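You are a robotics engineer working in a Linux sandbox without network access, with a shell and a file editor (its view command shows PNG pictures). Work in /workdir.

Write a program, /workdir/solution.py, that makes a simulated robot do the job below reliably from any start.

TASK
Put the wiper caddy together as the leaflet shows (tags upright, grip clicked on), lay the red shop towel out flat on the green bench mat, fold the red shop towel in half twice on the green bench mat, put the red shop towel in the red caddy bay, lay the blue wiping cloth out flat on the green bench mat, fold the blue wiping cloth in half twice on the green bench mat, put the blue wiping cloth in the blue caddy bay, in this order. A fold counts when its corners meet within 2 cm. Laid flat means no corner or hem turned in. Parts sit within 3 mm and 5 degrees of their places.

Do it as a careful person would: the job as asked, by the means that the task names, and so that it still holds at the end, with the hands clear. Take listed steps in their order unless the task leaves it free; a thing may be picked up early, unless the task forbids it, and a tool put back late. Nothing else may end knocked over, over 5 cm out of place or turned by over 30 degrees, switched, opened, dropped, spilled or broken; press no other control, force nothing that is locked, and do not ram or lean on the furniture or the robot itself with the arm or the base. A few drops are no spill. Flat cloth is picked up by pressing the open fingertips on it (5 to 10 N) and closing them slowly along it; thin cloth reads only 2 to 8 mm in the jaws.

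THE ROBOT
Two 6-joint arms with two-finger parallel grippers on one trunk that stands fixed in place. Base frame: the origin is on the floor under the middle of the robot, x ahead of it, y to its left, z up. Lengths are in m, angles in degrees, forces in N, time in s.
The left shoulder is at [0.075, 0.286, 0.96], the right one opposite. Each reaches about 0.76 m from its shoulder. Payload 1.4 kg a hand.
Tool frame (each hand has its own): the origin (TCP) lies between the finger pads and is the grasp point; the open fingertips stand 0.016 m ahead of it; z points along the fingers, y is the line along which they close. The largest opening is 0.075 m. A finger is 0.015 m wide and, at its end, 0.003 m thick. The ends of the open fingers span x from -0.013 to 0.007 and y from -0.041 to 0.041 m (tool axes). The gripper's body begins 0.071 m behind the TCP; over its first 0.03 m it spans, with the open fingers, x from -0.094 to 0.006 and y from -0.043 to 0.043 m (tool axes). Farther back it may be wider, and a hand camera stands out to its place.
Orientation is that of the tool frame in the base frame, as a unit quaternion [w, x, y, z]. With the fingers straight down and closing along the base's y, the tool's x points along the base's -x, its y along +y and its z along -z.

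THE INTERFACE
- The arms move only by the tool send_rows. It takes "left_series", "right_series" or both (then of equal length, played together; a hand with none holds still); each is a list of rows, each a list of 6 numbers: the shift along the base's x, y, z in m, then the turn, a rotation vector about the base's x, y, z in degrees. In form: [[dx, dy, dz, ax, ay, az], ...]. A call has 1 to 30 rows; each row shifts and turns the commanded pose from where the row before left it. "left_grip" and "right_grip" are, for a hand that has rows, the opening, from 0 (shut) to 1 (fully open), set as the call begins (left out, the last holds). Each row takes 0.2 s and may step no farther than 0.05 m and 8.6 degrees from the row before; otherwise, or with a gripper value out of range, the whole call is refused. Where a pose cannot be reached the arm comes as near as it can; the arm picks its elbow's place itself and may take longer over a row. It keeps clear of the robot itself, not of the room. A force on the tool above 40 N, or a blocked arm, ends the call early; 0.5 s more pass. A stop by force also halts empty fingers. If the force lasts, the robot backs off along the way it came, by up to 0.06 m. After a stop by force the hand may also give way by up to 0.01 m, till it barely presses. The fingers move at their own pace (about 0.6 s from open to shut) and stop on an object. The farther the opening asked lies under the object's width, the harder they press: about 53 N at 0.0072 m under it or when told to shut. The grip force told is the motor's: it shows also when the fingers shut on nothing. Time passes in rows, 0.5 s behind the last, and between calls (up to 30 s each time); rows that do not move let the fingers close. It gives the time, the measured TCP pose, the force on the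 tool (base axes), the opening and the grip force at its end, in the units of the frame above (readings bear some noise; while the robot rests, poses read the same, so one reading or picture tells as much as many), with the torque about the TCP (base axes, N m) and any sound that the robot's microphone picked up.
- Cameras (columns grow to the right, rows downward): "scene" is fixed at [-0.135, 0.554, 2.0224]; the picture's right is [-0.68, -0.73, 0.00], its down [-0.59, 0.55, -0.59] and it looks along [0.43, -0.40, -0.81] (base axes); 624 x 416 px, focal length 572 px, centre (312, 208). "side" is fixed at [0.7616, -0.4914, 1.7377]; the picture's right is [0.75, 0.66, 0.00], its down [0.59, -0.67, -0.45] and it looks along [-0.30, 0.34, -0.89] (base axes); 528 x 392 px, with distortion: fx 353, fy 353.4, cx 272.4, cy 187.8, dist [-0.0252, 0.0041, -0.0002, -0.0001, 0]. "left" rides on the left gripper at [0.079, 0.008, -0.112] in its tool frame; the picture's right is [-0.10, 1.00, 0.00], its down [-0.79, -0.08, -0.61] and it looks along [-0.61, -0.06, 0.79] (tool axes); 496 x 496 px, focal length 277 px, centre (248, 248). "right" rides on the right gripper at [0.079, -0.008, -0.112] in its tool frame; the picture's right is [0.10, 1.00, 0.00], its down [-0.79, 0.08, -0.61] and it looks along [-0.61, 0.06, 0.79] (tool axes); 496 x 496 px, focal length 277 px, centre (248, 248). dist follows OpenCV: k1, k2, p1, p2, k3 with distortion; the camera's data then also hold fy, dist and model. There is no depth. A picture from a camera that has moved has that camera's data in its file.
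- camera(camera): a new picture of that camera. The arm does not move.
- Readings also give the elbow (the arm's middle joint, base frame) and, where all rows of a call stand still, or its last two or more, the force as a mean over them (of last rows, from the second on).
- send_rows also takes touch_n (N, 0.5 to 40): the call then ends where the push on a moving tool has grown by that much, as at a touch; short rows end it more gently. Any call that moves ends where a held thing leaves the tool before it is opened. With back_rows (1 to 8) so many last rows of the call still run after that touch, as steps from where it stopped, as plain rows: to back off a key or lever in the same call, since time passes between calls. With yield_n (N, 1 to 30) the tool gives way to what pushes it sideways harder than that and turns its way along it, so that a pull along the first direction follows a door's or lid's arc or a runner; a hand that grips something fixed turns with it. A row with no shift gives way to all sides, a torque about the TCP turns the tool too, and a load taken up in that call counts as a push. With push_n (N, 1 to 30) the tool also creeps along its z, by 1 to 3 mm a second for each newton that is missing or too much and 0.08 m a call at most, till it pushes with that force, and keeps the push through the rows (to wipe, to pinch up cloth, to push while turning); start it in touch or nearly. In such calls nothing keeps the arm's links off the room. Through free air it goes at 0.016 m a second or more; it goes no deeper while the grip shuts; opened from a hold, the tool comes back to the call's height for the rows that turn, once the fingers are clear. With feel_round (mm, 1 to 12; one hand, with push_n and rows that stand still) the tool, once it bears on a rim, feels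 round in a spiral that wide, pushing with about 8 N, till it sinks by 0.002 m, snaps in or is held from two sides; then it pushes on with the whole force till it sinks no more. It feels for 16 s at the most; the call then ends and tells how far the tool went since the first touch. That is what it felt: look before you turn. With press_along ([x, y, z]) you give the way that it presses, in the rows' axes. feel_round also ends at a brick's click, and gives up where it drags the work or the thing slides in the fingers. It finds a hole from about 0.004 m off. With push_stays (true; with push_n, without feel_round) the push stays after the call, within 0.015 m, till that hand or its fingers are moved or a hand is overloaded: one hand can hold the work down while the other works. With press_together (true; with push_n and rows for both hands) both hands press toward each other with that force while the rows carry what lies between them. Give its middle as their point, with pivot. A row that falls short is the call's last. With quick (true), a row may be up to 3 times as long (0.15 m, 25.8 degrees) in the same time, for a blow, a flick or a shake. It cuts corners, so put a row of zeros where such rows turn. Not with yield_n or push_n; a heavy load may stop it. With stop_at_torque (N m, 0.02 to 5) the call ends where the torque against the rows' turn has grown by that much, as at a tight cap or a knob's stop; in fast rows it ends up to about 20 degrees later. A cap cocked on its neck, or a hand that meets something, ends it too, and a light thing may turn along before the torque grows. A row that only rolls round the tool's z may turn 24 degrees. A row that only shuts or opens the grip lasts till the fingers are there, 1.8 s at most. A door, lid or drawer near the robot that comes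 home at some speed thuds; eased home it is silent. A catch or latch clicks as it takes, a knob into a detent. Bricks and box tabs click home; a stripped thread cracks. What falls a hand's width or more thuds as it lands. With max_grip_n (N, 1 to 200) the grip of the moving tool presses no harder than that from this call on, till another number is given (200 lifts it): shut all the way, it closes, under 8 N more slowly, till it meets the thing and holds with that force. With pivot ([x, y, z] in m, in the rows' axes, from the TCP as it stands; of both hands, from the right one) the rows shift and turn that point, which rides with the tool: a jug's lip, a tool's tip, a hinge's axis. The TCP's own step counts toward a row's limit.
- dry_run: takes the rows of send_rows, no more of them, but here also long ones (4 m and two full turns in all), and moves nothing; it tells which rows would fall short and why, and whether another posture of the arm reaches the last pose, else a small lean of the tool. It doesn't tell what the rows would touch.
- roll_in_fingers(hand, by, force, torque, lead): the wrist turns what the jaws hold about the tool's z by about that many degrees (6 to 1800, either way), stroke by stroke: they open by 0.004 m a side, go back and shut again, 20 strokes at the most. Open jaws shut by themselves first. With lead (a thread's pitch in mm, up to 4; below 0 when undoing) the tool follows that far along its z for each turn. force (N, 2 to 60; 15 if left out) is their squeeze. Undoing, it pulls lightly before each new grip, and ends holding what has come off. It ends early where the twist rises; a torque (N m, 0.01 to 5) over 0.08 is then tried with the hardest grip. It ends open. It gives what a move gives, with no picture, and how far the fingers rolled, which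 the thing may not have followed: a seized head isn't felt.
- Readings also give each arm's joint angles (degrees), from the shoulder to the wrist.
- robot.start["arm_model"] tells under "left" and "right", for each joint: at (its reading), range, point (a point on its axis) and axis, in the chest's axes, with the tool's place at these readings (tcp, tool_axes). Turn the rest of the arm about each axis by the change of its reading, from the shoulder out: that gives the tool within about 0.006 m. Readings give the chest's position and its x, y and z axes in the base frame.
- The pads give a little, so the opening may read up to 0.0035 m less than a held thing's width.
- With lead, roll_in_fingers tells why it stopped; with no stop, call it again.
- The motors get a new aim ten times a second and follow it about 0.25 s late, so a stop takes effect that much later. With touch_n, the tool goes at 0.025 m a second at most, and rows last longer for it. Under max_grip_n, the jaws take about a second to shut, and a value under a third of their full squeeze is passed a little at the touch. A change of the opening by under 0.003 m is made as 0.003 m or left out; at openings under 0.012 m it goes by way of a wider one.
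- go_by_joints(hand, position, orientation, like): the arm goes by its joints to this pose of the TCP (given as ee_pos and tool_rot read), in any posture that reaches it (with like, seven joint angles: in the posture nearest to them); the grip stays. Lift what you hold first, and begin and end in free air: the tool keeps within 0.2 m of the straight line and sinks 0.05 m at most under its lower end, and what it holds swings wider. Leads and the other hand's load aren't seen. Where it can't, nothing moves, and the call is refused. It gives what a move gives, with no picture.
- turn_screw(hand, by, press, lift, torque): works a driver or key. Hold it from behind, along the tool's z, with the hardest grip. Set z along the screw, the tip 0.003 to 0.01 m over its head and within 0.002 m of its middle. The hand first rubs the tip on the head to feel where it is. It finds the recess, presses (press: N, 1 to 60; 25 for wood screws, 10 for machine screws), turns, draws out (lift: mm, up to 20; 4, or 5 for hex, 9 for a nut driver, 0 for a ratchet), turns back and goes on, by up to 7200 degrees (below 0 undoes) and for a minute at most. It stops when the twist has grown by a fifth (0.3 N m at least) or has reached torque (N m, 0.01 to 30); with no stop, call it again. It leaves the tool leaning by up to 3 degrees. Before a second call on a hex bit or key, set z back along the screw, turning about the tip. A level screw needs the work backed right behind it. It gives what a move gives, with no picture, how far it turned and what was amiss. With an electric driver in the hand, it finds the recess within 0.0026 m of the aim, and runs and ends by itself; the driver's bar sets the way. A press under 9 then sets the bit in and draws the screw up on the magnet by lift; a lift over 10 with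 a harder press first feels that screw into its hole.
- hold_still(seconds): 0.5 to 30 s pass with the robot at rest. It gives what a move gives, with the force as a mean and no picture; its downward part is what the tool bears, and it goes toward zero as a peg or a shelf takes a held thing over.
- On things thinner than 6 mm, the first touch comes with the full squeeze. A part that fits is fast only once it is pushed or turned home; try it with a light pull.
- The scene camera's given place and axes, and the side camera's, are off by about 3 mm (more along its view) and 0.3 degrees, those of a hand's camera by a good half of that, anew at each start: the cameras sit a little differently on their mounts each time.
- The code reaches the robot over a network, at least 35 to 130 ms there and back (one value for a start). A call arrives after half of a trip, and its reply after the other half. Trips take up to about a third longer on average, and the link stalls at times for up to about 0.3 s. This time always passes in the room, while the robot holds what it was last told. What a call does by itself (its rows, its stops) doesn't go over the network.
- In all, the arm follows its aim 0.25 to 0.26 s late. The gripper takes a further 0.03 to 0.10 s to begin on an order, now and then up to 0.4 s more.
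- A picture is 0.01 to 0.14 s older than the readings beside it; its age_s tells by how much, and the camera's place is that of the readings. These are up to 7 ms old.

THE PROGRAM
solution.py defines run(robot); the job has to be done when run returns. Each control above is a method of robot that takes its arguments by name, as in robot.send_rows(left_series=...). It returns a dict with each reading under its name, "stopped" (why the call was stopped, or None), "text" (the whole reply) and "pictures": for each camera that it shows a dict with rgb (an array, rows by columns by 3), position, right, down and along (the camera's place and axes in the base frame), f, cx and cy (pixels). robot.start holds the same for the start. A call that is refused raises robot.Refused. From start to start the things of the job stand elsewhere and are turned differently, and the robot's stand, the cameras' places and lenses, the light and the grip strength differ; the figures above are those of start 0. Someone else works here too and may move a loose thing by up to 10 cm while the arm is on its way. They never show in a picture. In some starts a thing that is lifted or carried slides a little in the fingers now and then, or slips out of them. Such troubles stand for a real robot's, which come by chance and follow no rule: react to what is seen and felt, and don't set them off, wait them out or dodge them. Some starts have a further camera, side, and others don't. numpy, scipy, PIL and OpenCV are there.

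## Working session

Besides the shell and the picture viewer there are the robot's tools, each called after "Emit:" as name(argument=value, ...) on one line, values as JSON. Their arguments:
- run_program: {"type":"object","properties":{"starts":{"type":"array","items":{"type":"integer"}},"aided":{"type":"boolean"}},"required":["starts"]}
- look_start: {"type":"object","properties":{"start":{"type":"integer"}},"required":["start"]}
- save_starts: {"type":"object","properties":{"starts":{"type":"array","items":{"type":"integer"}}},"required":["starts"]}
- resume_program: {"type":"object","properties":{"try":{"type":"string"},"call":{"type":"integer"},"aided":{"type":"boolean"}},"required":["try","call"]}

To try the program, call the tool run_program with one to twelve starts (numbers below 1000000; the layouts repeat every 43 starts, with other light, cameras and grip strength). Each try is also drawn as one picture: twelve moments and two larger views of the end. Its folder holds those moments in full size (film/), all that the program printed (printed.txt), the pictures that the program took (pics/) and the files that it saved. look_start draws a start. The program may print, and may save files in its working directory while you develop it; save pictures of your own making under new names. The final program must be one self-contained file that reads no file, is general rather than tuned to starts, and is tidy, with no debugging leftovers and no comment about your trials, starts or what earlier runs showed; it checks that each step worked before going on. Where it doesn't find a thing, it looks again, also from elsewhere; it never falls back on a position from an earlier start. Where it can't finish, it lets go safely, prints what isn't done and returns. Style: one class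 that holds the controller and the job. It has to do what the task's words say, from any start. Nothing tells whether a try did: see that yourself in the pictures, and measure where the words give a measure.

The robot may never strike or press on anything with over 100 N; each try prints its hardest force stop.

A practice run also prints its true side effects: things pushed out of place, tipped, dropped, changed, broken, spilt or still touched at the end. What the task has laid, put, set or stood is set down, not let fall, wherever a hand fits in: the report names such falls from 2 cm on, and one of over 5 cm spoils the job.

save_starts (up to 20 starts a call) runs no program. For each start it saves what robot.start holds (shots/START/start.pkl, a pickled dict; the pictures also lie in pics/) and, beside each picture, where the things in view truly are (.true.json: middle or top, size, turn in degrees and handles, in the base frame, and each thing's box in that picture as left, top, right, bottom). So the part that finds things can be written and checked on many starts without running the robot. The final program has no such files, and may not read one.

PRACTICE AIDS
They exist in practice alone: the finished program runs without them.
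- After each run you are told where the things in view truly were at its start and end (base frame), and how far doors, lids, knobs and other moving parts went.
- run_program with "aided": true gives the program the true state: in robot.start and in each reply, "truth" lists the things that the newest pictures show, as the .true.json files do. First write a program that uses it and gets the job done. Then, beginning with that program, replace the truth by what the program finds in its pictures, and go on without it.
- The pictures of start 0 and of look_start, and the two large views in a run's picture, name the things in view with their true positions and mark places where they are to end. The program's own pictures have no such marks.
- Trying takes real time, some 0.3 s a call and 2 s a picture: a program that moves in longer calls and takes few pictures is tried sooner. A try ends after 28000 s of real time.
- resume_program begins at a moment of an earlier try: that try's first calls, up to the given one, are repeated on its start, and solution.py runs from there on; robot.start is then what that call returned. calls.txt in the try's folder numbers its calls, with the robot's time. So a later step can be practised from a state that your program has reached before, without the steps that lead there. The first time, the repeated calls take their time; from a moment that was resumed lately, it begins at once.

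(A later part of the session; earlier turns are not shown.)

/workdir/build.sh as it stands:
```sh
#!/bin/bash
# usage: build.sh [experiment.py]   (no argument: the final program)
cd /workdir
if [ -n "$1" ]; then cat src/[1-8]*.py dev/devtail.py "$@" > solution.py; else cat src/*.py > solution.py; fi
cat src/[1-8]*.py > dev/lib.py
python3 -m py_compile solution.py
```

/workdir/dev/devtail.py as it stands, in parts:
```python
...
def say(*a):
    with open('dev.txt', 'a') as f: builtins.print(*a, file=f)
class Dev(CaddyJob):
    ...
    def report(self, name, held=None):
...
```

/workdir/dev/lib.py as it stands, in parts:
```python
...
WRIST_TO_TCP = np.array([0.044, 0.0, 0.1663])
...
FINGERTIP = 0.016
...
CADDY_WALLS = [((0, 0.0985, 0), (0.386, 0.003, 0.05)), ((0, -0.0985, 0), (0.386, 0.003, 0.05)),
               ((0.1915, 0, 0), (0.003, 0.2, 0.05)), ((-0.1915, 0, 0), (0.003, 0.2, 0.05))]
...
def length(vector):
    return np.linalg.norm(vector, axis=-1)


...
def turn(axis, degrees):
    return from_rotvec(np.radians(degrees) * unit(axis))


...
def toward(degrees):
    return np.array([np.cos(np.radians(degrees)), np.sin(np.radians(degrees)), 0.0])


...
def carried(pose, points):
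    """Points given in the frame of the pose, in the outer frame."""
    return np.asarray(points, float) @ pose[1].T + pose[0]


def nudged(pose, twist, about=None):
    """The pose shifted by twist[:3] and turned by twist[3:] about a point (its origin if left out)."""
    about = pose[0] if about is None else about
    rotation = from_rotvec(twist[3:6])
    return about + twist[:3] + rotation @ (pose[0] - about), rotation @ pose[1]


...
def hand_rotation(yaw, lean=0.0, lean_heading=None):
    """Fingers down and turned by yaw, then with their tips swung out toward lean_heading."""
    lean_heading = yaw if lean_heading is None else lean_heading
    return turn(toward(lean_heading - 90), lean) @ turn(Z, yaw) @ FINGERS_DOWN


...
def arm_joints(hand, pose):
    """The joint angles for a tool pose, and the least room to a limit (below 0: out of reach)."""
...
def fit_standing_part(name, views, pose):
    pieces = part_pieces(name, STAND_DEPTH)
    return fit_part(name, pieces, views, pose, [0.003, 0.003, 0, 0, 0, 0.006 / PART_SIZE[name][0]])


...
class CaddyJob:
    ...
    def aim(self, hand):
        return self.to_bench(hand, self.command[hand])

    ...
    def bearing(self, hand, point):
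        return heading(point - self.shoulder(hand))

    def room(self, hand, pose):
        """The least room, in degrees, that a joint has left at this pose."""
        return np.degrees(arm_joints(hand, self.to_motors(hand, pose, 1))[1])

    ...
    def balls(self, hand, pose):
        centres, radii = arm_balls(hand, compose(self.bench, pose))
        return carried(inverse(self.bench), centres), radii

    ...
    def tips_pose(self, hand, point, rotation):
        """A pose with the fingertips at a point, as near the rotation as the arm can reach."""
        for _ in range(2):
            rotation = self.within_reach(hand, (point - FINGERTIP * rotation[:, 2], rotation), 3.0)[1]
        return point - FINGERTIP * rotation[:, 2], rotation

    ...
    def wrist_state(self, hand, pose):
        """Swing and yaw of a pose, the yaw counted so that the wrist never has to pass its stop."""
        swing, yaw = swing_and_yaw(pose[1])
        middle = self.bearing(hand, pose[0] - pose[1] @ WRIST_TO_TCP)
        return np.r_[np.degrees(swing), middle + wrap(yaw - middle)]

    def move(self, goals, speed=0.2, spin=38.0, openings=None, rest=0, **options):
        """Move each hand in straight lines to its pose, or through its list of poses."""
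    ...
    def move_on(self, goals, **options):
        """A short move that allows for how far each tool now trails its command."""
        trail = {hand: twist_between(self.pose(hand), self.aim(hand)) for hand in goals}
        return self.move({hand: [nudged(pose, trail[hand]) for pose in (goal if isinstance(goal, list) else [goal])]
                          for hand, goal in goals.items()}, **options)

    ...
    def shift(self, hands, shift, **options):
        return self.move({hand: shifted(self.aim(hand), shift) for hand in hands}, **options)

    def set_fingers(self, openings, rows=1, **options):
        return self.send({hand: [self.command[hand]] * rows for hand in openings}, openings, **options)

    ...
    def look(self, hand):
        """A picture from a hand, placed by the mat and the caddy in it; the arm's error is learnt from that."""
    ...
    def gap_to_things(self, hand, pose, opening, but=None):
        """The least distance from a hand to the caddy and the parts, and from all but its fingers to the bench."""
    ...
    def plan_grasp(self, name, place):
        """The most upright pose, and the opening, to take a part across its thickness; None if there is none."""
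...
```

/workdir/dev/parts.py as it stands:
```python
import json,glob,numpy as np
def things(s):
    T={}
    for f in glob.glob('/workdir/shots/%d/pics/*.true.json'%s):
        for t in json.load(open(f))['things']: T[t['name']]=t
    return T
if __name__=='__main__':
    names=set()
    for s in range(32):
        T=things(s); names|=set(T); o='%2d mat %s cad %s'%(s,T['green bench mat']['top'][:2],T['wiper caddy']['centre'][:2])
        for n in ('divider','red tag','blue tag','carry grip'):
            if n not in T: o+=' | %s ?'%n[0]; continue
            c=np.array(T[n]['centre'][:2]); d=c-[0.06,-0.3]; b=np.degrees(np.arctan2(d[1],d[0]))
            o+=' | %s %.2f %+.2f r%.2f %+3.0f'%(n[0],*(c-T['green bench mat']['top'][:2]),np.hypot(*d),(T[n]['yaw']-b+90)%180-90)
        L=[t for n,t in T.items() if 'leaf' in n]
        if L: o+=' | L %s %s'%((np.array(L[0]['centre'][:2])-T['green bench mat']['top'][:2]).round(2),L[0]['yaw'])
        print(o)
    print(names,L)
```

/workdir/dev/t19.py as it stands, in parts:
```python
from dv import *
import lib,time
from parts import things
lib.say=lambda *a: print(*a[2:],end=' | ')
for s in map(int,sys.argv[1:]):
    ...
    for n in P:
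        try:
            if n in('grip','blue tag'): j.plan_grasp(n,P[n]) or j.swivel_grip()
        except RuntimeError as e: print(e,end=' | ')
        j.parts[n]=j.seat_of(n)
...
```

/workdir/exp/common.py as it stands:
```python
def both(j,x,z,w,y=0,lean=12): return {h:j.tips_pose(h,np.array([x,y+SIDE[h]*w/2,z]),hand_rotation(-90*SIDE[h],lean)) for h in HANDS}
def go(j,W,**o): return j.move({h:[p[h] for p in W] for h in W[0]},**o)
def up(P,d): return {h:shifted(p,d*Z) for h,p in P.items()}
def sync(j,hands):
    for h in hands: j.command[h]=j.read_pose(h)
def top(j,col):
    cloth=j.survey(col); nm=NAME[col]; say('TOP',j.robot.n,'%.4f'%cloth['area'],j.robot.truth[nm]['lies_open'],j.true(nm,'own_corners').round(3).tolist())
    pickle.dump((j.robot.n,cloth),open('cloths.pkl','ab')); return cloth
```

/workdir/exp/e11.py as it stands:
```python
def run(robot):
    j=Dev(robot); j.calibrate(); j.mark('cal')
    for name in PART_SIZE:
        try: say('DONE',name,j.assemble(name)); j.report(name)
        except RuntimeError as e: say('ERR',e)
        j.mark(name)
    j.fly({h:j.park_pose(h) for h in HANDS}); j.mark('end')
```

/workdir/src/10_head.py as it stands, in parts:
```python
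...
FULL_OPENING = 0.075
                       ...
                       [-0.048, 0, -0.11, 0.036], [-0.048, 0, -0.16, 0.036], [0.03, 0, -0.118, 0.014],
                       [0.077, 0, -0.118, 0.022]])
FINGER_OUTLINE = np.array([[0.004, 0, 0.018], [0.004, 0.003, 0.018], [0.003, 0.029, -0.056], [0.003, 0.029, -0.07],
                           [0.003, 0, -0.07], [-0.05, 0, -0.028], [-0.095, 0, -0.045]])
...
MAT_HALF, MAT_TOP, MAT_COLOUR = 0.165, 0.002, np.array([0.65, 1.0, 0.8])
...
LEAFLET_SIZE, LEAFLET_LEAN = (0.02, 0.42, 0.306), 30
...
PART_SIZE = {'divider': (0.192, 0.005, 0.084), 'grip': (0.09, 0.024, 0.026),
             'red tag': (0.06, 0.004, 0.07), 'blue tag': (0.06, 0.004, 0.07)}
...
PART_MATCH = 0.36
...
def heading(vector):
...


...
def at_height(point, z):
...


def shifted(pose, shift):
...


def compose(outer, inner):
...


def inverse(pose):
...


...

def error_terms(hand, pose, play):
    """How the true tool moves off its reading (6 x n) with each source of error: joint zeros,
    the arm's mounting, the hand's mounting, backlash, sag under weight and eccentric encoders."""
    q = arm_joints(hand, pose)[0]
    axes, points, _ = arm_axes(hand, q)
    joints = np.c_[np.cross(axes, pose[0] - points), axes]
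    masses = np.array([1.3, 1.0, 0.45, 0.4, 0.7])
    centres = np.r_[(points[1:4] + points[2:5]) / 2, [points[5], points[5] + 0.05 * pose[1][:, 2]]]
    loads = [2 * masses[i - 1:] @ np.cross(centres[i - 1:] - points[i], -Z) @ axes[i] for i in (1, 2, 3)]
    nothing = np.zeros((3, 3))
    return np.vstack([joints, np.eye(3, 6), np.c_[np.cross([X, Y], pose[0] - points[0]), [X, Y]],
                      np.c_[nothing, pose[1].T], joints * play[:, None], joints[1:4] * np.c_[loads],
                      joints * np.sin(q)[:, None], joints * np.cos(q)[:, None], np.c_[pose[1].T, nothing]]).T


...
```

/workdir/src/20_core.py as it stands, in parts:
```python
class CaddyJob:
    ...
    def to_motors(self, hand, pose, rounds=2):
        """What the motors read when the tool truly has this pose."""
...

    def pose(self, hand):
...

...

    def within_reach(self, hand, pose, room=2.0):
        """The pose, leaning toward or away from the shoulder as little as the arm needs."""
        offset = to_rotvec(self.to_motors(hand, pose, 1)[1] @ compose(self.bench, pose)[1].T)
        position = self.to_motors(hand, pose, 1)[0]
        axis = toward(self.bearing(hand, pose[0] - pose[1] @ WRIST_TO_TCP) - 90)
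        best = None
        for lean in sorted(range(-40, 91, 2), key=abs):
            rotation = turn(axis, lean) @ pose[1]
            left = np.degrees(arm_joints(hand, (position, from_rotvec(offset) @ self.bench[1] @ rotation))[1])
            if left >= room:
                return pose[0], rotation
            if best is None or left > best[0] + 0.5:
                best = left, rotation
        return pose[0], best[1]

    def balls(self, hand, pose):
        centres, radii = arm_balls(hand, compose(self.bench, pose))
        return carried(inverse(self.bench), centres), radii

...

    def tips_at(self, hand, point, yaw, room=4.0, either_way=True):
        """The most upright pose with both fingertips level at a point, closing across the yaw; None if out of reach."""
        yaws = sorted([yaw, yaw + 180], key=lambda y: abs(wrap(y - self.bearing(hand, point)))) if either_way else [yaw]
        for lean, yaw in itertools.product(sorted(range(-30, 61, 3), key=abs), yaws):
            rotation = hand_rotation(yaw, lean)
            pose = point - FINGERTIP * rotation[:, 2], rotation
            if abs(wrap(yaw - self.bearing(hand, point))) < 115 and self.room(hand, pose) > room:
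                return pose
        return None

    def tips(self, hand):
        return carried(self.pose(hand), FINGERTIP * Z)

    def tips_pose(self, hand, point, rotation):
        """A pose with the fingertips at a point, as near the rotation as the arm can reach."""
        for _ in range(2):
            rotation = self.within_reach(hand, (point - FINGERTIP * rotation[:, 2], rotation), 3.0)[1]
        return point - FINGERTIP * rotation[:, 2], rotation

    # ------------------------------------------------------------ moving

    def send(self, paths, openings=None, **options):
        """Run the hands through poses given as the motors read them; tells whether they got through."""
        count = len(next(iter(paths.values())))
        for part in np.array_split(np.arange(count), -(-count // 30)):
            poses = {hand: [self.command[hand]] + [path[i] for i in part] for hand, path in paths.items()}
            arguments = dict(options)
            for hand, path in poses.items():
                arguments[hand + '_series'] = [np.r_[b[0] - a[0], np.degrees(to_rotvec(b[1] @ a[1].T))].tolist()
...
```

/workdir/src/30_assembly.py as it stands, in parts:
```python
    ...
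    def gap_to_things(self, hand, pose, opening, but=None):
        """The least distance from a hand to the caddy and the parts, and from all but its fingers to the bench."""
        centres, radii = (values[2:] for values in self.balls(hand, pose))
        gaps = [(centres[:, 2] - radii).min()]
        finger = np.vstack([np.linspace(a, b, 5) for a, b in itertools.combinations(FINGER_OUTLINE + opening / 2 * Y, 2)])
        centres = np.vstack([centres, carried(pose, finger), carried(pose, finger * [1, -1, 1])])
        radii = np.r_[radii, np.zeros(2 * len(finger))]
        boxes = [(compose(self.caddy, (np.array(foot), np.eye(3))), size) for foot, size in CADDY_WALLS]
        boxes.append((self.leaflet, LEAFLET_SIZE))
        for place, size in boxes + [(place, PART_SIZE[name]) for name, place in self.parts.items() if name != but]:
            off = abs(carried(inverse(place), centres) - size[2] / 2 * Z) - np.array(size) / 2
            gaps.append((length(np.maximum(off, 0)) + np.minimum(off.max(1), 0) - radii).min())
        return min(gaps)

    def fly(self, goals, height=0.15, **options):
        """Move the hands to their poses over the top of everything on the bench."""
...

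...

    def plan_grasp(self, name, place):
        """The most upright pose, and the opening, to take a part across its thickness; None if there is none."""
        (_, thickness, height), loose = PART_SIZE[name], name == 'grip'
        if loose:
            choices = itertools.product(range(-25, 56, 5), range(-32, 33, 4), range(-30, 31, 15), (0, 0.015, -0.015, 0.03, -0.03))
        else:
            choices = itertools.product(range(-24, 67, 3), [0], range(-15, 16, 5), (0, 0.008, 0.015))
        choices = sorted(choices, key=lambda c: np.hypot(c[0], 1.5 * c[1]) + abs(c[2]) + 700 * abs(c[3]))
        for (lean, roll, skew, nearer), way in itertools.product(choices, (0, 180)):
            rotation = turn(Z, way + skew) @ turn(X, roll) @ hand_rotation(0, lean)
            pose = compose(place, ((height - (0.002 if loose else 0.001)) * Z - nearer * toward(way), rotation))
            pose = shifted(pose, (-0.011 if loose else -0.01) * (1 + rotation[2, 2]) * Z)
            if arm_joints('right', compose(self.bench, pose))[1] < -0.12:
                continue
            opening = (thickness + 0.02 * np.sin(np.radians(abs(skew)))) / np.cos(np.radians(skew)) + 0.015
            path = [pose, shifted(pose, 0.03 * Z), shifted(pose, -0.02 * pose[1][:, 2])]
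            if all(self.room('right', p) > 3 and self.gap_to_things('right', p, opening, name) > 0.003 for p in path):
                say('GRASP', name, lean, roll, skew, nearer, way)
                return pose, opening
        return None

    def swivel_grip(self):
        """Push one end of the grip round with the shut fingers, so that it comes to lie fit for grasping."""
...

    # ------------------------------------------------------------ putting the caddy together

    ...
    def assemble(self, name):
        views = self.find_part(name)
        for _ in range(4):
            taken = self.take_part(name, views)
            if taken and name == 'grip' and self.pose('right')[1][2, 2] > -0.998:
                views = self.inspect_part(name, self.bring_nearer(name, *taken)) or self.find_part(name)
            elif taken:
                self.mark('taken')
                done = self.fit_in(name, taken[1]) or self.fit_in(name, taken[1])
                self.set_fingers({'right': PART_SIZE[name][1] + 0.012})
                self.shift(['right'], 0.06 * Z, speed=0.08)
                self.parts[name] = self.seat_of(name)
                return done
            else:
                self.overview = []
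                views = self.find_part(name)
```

```bash
cd /workdir/dev; cat >> t19.py <<'EOF'
if len(sys.argv)==2:
    self=j; j.parts['grip']=place=P['grip']; j.parts['blue tag']=P['blue tag']; j.parts['red tag']=P['red tag']
    for angle, end in itertools.product((45, -45, 60, 30), (1, -1)):
        pivot = carried(place, -0.021 * end * X)
        touch = carried(place, (0.036 * end, -0.016 * end * np.sign(angle), 0.015))
        arc = [pivot + turn(Z, a) @ (touch - pivot) for a in np.linspace(-12 * np.sign(angle), angle, 5)]; o=[]
        for off in (90, -90, 110, -110, 45, -45, 0):
            path = [self.tips_pose('right', point, hand_rotation(self.bearing('right', touch) + off)) for point in arc]
            o.append('%d:%.0f/%.0f'%(off,min(self.room('right', pose) for pose in path),1000*min(self.gap_to_things('right', pose, 0, 'grip') for pose in path)))
        print(angle,end,arc[0][:2].round(3),arc[-1][:2].round(3),*o,bool(self.plan_grasp('grip', nudged(place, np.r_[0, 0, 0, np.radians(angle) * Z], pivot))))
EOF
python3 t19.py 1
```

```text
1 [0.26 0.08]: the grip is out of reach | 39 0 0 0 0 | 6.2
50 16 0 0 180 | 45 1 [ 0.352 -0.238] [ 0.3   -0.259] 90:13/-17 -90:12/-15 110:10/-23 -110:11/-25 45:12/-7 -45:14/-10 0:13/-16 True
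50 12 15 0.03 180 | 45 -1 [ 0.324 -0.316] [ 0.376 -0.295] 90:14/-11 -90:13/-13 110:11/-27 -110:9/-30 45:13/-25 -45:13/-21 0:14/-43 True
-45 1 [ 0.301 -0.258] [ 0.353 -0.238] 90:13/-16 -90:12/-15 110:11/-21 -110:11/-24 45:13/-8 -45:13/-8 0:15/-16 False
-45 -1 [ 0.375 -0.296] [ 0.323 -0.316] 90:13/-10 -90:12/-10 110:10/-28 -110:11/-30 45:14/-22 -45:14/-23 0:14/-43 False
50 20 0 0 180 | 60 1 [ 0.352 -0.238] [ 0.292 -0.273] 90:12/-17 -90:11/-14 110:9/-21 -110:11/-27 45:13/-7 -45:12/-10 0:14/-16 True
50 12 0 0.03 180 | 60 -1 [ 0.324 -0.316] [ 0.384 -0.281] 90:11/-16 -90:11/-16 110:11/-29 -110:8/-31 45:12/-46 -45:11/-41 0:12/-68 True
50 24 15 0 180 | 30 1 [ 0.352 -0.238] [ 0.311 -0.249] 90:13/-16 -90:13/-15 110:11/-23 -110:11/-25 45:13/-7 -45:13/-10 0:13/-16 True
50 16 30 0.03 180 | 30 -1 [ 0.324 -0.316] [ 0.365 -0.305] 90:13/-11 -90:13/-13 110:11/-27 -110:10/-30 45:15/-13 -45:15/-15 0:14/-27 True
```

```bash
cd /workdir && python3 - <<'EOF'
p='src/20_core.py'; s=open(p).read()
a=s.index("    def within_reach"); b=s.index("    def balls")
s=s[:a]+'''    def within_reach(self, hand, pose, room=2.0, ahead=0.0):
        """The pose, leaning toward or away from the shoulder as little as the arm needs,
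        about the point that lies so far ahead of the TCP."""
        read = self.to_motors(hand, pose, 1)
        axis = np.radians(toward(self.bearing(hand, pose[0] - pose[1] @ WRIST_TO_TCP) - 90))
        best = -np.inf, 0
        for lean in sorted(range(-40, 91, 2), key=abs):
            leaning = nudged(read, np.r_[0, 0, 0, lean * self.bench[1] @ axis], carried(read, ahead * Z))
            left = np.degrees(arm_joints(hand, leaning)[1])
            if left >= min(room, best[0] + 0.5):
                best = left, lean
            if left >= room:
                break
        return nudged(pose, np.r_[0, 0, 0, best[1] * axis], carried(pose, ahead * Z))

'''+s[b:]
a=s.index("    def tips_at"); b=s.index("    def tips(self")
s=s[:a]+s[b:]
a=s.index("        for _ in range(2):\n            rotation = self.within_reach"); b=s.index("\n    # ------------------------------------------------------------ moving")
s=s[:a]+"        return self.within_reach(hand, (point - FINGERTIP * rotation[:, 2], rotation), 4.0, FINGERTIP)\n"+s[b:]
open(p,'w').write(s)
EOF
./build.sh exp/common.py exp/e11.py; cd dev; python3 t19.py 1 | cut -c1-150;  python3 t19.py 0 19
```

```text
1 [0.26 0.08]: the grip is out of reach | 39 0 0 0 0 | 7.1
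50 16 0 0 180 | 45 1 [ 0.352 -0.238] [ 0.3   -0.259] 90:5/-11 -90:4/-10 110:4/-21 -110:6/-23 45:5/-9 -45:4/-9 0:5/-0 True
50 12 15 0.03 180 | 45 -1 [ 0.324 -0.316] [ 0.376 -0.295] 90:5/-6 -90:4/-7 110:4/-22 -110:5/-24 45:6/-22 -45:4/-21 0:5/-27 True
-45 1 [ 0.301 -0.258] [ 0.353 -0.238] 90:6/-13 -90:5/-12 110:6/-19 -110:5/-22 45:5/-10 -45:5/-8 0:4/-1 False
-45 -1 [ 0.375 -0.296] [ 0.323 -0.316] 90:5/-8 -90:4/-8 110:6/-24 -110:4/-24 45:5/-23 -45:5/-23 0:5/-22 False
50 20 0 0 180 | 60 1 [ 0.352 -0.238] [ 0.292 -0.273] 90:7/-11 -90:6/-9 110:4/-18 -110:6/-24 45:5/-9 -45:4/-9 0:6/-0 True
50 12 0 0.03 180 | 60 -1 [ 0.324 -0.316] [ 0.384 -0.281] 90:5/-6 -90:6/-7 110:4/-22 -110:5/-24 45:6/-23 -45:5/-23 0:6/-38 True
50 24 15 0 180 | 30 1 [ 0.352 -0.238] [ 0.311 -0.249] 90:5/-11 -90:5/-12 110:5/-20 -110:5/-22 45:6/-9 -45:6/-9 0:5/-0 True
50 16 30 0.03 180 | 30 -1 [ 0.324 -0.316] [ 0.365 -0.305] 90:5/-6 -90:5/-7 110:4/-22 -110:5/-24 45:5/-14 -45:5/-16 0:4/-12 True
0 [0.23 0.04]: 45 0 -15 0 0 | -45 -1 0 | 42 0 0 0 0 | 5.8
19 [0.23 0.09]: 45 0 30 0 180 | 30 0 0 0 0 | 1.5
```

```bash
cd /workdir/dev; cat >> t19.py <<'EOF'
    for pt,off in (((0.352,-0.238),-90),((0.352,-0.238),0),((0.30,-0.259),-90),((0.30,-0.259),0),((0.33,-0.24),-90),((0.33,-0.24),0)):
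        pose=j.tips_pose('right',np.r_[pt,0.016],hand_rotation(4+off)); c,r=j.balls('right',pose); g=[]
        for foot,size in CADDY_WALLS:
            o=abs(c-j.caddy[0]-foot-size[2]/2*Z)-np.array(size)/2; g.append(length(np.maximum(o,0))+np.minimum(o.max(1),0)-r)
        print('##',pt,off,j.wrist_state('right',pose).round(),(1000*np.min(g,0))[2:13].round(),(1000*(c[:,2]-r))[2:].min().round())
EOF
python3 t19.py 1 | grep '##'
```

```text
## (0.352, -0.238) -90 [  1. -50.   0. -86.] [ 53.  12.  56.  15.  19.  45.  39.  44.  91.  99. 120.] 20.0
## (0.352, -0.238) 0 [  5. -58.   0.   4.] [ 35.  38.  82.  84.  47.  64.  -0.  10. 112.  95. 114.] -0.0
## (0.3, -0.259) -90 [ -0. -34.   0. -86.] [ 35. -10.  38.  -7.  36.  81.  62.  55. 111. 142. 165.] 40.0
## (0.3, -0.259) 0 [  3. -42.   0.   4.] [ 17.  19.  68.  71.  58.  93.  48.  40. 131. 143. 157.] 42.0
## (0.33, -0.24) -90 [  1. -42.   0. -86.] [ 46.  -3.  50.   1.  27.  63.  51.  53. 103. 120. 140.] 30.0
## (0.33, -0.24) 0 [  4. -52.   0.   4.] [ 24.  27.  75.  77.  50.  77.  20.  22. 120. 113. 132.] 16.0
```

```bash
cd /workdir && python3 - <<'EOF'
p='src/10_head.py'; s=open(p).read()
s=s.replace("[0.077, 0, -0.118, 0.022]","[0.077, 0, -0.118, 0.018]")
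s=s.replace('''def error_terms(''','''def jaw_points(pose, opening):
    """Points all over both fingers and the gripper's body."""
    body = np.array(list(itertools.product((-0.094, 0.006), (0, 0.043), (-0.071, -0.101))))
    ends = np.vstack([list(itertools.combinations(corners, 2)) for corners in (FINGER_OUTLINE + opening / 2 * Y, body)])
    half = np.linspace(ends[:, 0], ends[:, 1], 9).reshape(-1, 3)
    return carried(pose, np.r_[half, half * [1, -1, 1]])


def box_gap(points, foot, size):
    """How far points lie outside a box, given by the pose under its middle and its size."""
    off = abs(carried(inverse(foot), points) - size[2] / 2 * Z) - np.array(size) / 2
    return length(np.maximum(off, 0)) + np.minimum(off.max(-1), 0)


def error_terms(''')
open(p,'w').write(s)
p='src/30_assembly.py'; s=open(p).read()
a=s.index("        centres, radii = (values[2:]"); b=s.index("    def fly")
s=s[:a]+'''        centres, radii = (values[6:] for values in self.balls(hand, pose))
        jaws = jaw_points(pose, opening)
        boxes = [(compose(self.caddy, (np.array(foot), np.eye(3))), size) for foot, size in CADDY_WALLS]
        boxes += [(self.leaflet, LEAFLET_SIZE)] + [(place, PART_SIZE[name]) for name, place in self.parts.items() if name != but]
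        return min((centres[:, 2] - radii).min(),
                   *(min(box_gap(jaws, *box).min(), (box_gap(centres, *box) - radii).min()) for box in boxes))

'''+s[b:]
a=s.index("    def plan_grasp"); b=s.index("    # ------------------------------------------------------------ putting")
s=s[:a]+'''    def plan_grasp(self, name):
        """The right hand's most upright pose, and its opening, for taking a part across its thickness."""
        place, size = self.parts[name], PART_SIZE[name]
        if name == 'grip':
            choices = itertools.product(range(-25, 64, 4), range(-32, 33, 4), (0, 15, -15, 30, -30, 42, -42, 54, -54), (0, 0.015, 0.028))
        else:
            choices = itertools.product(range(-24, 67, 3), [0], range(-15, 16, 5), (0, 0.008, 0.015))
        choices = sorted(choices, key=lambda c: np.hypot(c[0], 1.5 * c[1]) + abs(c[2]) + 700 * c[3])
        for (lean, roll, skew, nearer), way in itertools.product(choices, (0, 180)):
            rotation = turn(Z, way + skew) @ turn(X, roll) @ hand_rotation(0, lean)
            overlap = 0.01 + 0.007 * rotation[2, 2] ** 2 if name == 'grip' else 0.017
            tips = at_height(0.006 * rotation[:, 2] - nearer * toward(way), size[2] - overlap)
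            pose = compose(place, (tips - FINGERTIP * rotation[:, 2], rotation))
            if arm_joints('right', compose(self.bench, pose))[1] < -0.12:
                continue
            path = [pose, shifted(pose, 0.03 * Z), shifted(pose, -0.02 * pose[1][:, 2])]
            if min(self.room('right', p) for p in path) > 3:
                opening = next((width for width in np.arange(size[1] + 0.015, FULL_OPENING, 0.004)
                                if box_gap(jaw_points(pose, width), place, size).min() > 0.003), None)
                if opening and all(self.gap_to_things('right', p, opening, name) > 0.003 for p in path):
                    say('GRASP', name, lean, roll, skew, nearer, way, round(opening, 3))
                    return pose, opening
        raise RuntimeError(f'the {name} is out of reach')

    def holds_part(self, name):
        return -0.0036 < self.opening('right') - PART_SIZE[name][1] < 0.006

    def take_part(self, name, views):
        """Grasp a part and lift it clear; gives its pose in the right hand, or None if that failed."""
        grasp, opening = self.plan_grasp(name)
        back = -grasp[1][:, 2]
        self.fly({'right': shifted(grasp, 0.02 * back + 0.02 * Z)}, openings={'right': opening}, max_grip_n=200)
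        views = views + [self.look('right')]
        planned = self.parts.pop(name)
        say('LAST', fit_standing_part(name, views[-1:], planned)[1])
        if fit_standing_part(name, views[-1:], planned)[1] < PART_MATCH - 0.15 and views[-1]['camera'][0][2] > 0.075:
            return None
        place = fit_standing_part(name, views, planned)[0]
        grasp = compose(place, compose(inverse(planned), grasp))
        self.move({'right': shifted(grasp, 0.018 * back)}, speed=0.06)
        self.move_on({'right': grasp}, speed=0.04)
        held = compose(inverse(self.pose('right')), place)
        self.set_fingers({'right': 0.0})
        self.report(name)
        if self.holds_part(name) and abs(held[1][1, 0]) < 0.35:
            if self.shift(['right'], 0.035 * Z, speed=0.05) and self.holds_part(name):
                return held
        self.set_fingers({'right': self.opening('right') + 0.015})
        self.shift(['right'], 0.02 * back + 0.02 * Z, speed=0.08)
        return None

    def bring_nearer(self, name, held):
        """Set a part that was taken at a slant down on the mat, where it can be taken from above; gives its pose."""
        place = np.array([-0.01, -0.04, MAT_TOP]), turn(Z, heading((self.aim('right')[1] @ held[1])[:, 0]))
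        pose = compose(place, inverse(held))
        self.fly({'right': shifted(pose, 0.012 * Z)})
        self.move_on({'right': shifted(pose, -0.002 * Z)}, speed=0.03)
        self.set_fingers({'right': PART_SIZE[name][1] + 0.014})
        self.shift(['right'], -0.04 * pose[1][:, 2], speed=0.08)
        return place

'''+s[b:]
s=s.replace("self.bring_nearer(name, *taken)","self.bring_nearer(name, taken)").replace("taken[1]","taken")
open(p,'w').write(s)
p='dev/t19.py'; s=open(p).read()
s=s[:s.index("if len(sys.argv)==2")].replace("j.plan_grasp(n,P[n]) or j.swivel_grip()","j.plan_grasp(n)")
open(p,'w').write(s)
EOF
sed -i 's/range(-25, 64, 4)/range(-24, 65, 4)/' src/30_assembly.py
./build.sh exp/common.py exp/e11.py; cd dev; python3 t19.py 0 1 19 25 3 31 26 5
```

```text
0 [0.23 0.04]: 44 -8 -54 0 0 0.071 | 42 0 0 0 0 0.019 | 4.2
1 [0.26 0.08]: 44 32 42 0 180 0.055 | 39 0 0 0 0 0.019 | 4.1
19 [0.23 0.09]: 40 16 15 0 180 0.039 | 30 0 0 0 0 0.019 | 1.3
25 [ 0.31 -0.05]: 40 0 0 0 0 0.039 | 39 0 0 0 0 0.019 | 0.5
3 [ 0.31 -0.06]: -4 28 0 0 180 0.043 | 63 0 -5 0 0 0.019 | 0.7
31 [0.31 0.01]: -12 28 0 0 0 0.043 | 54 0 0 0 0 0.019 | 0.6
26 [ 0.28 -0.03]: 32 24 0 0 180 0.043 | 33 0 0 0 0 0.019 | 0.6
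5 [0.27 0.03]: 0 -20 0 0 180 0.039 | 42 0 0 0 0 0.019 | 0.2
```

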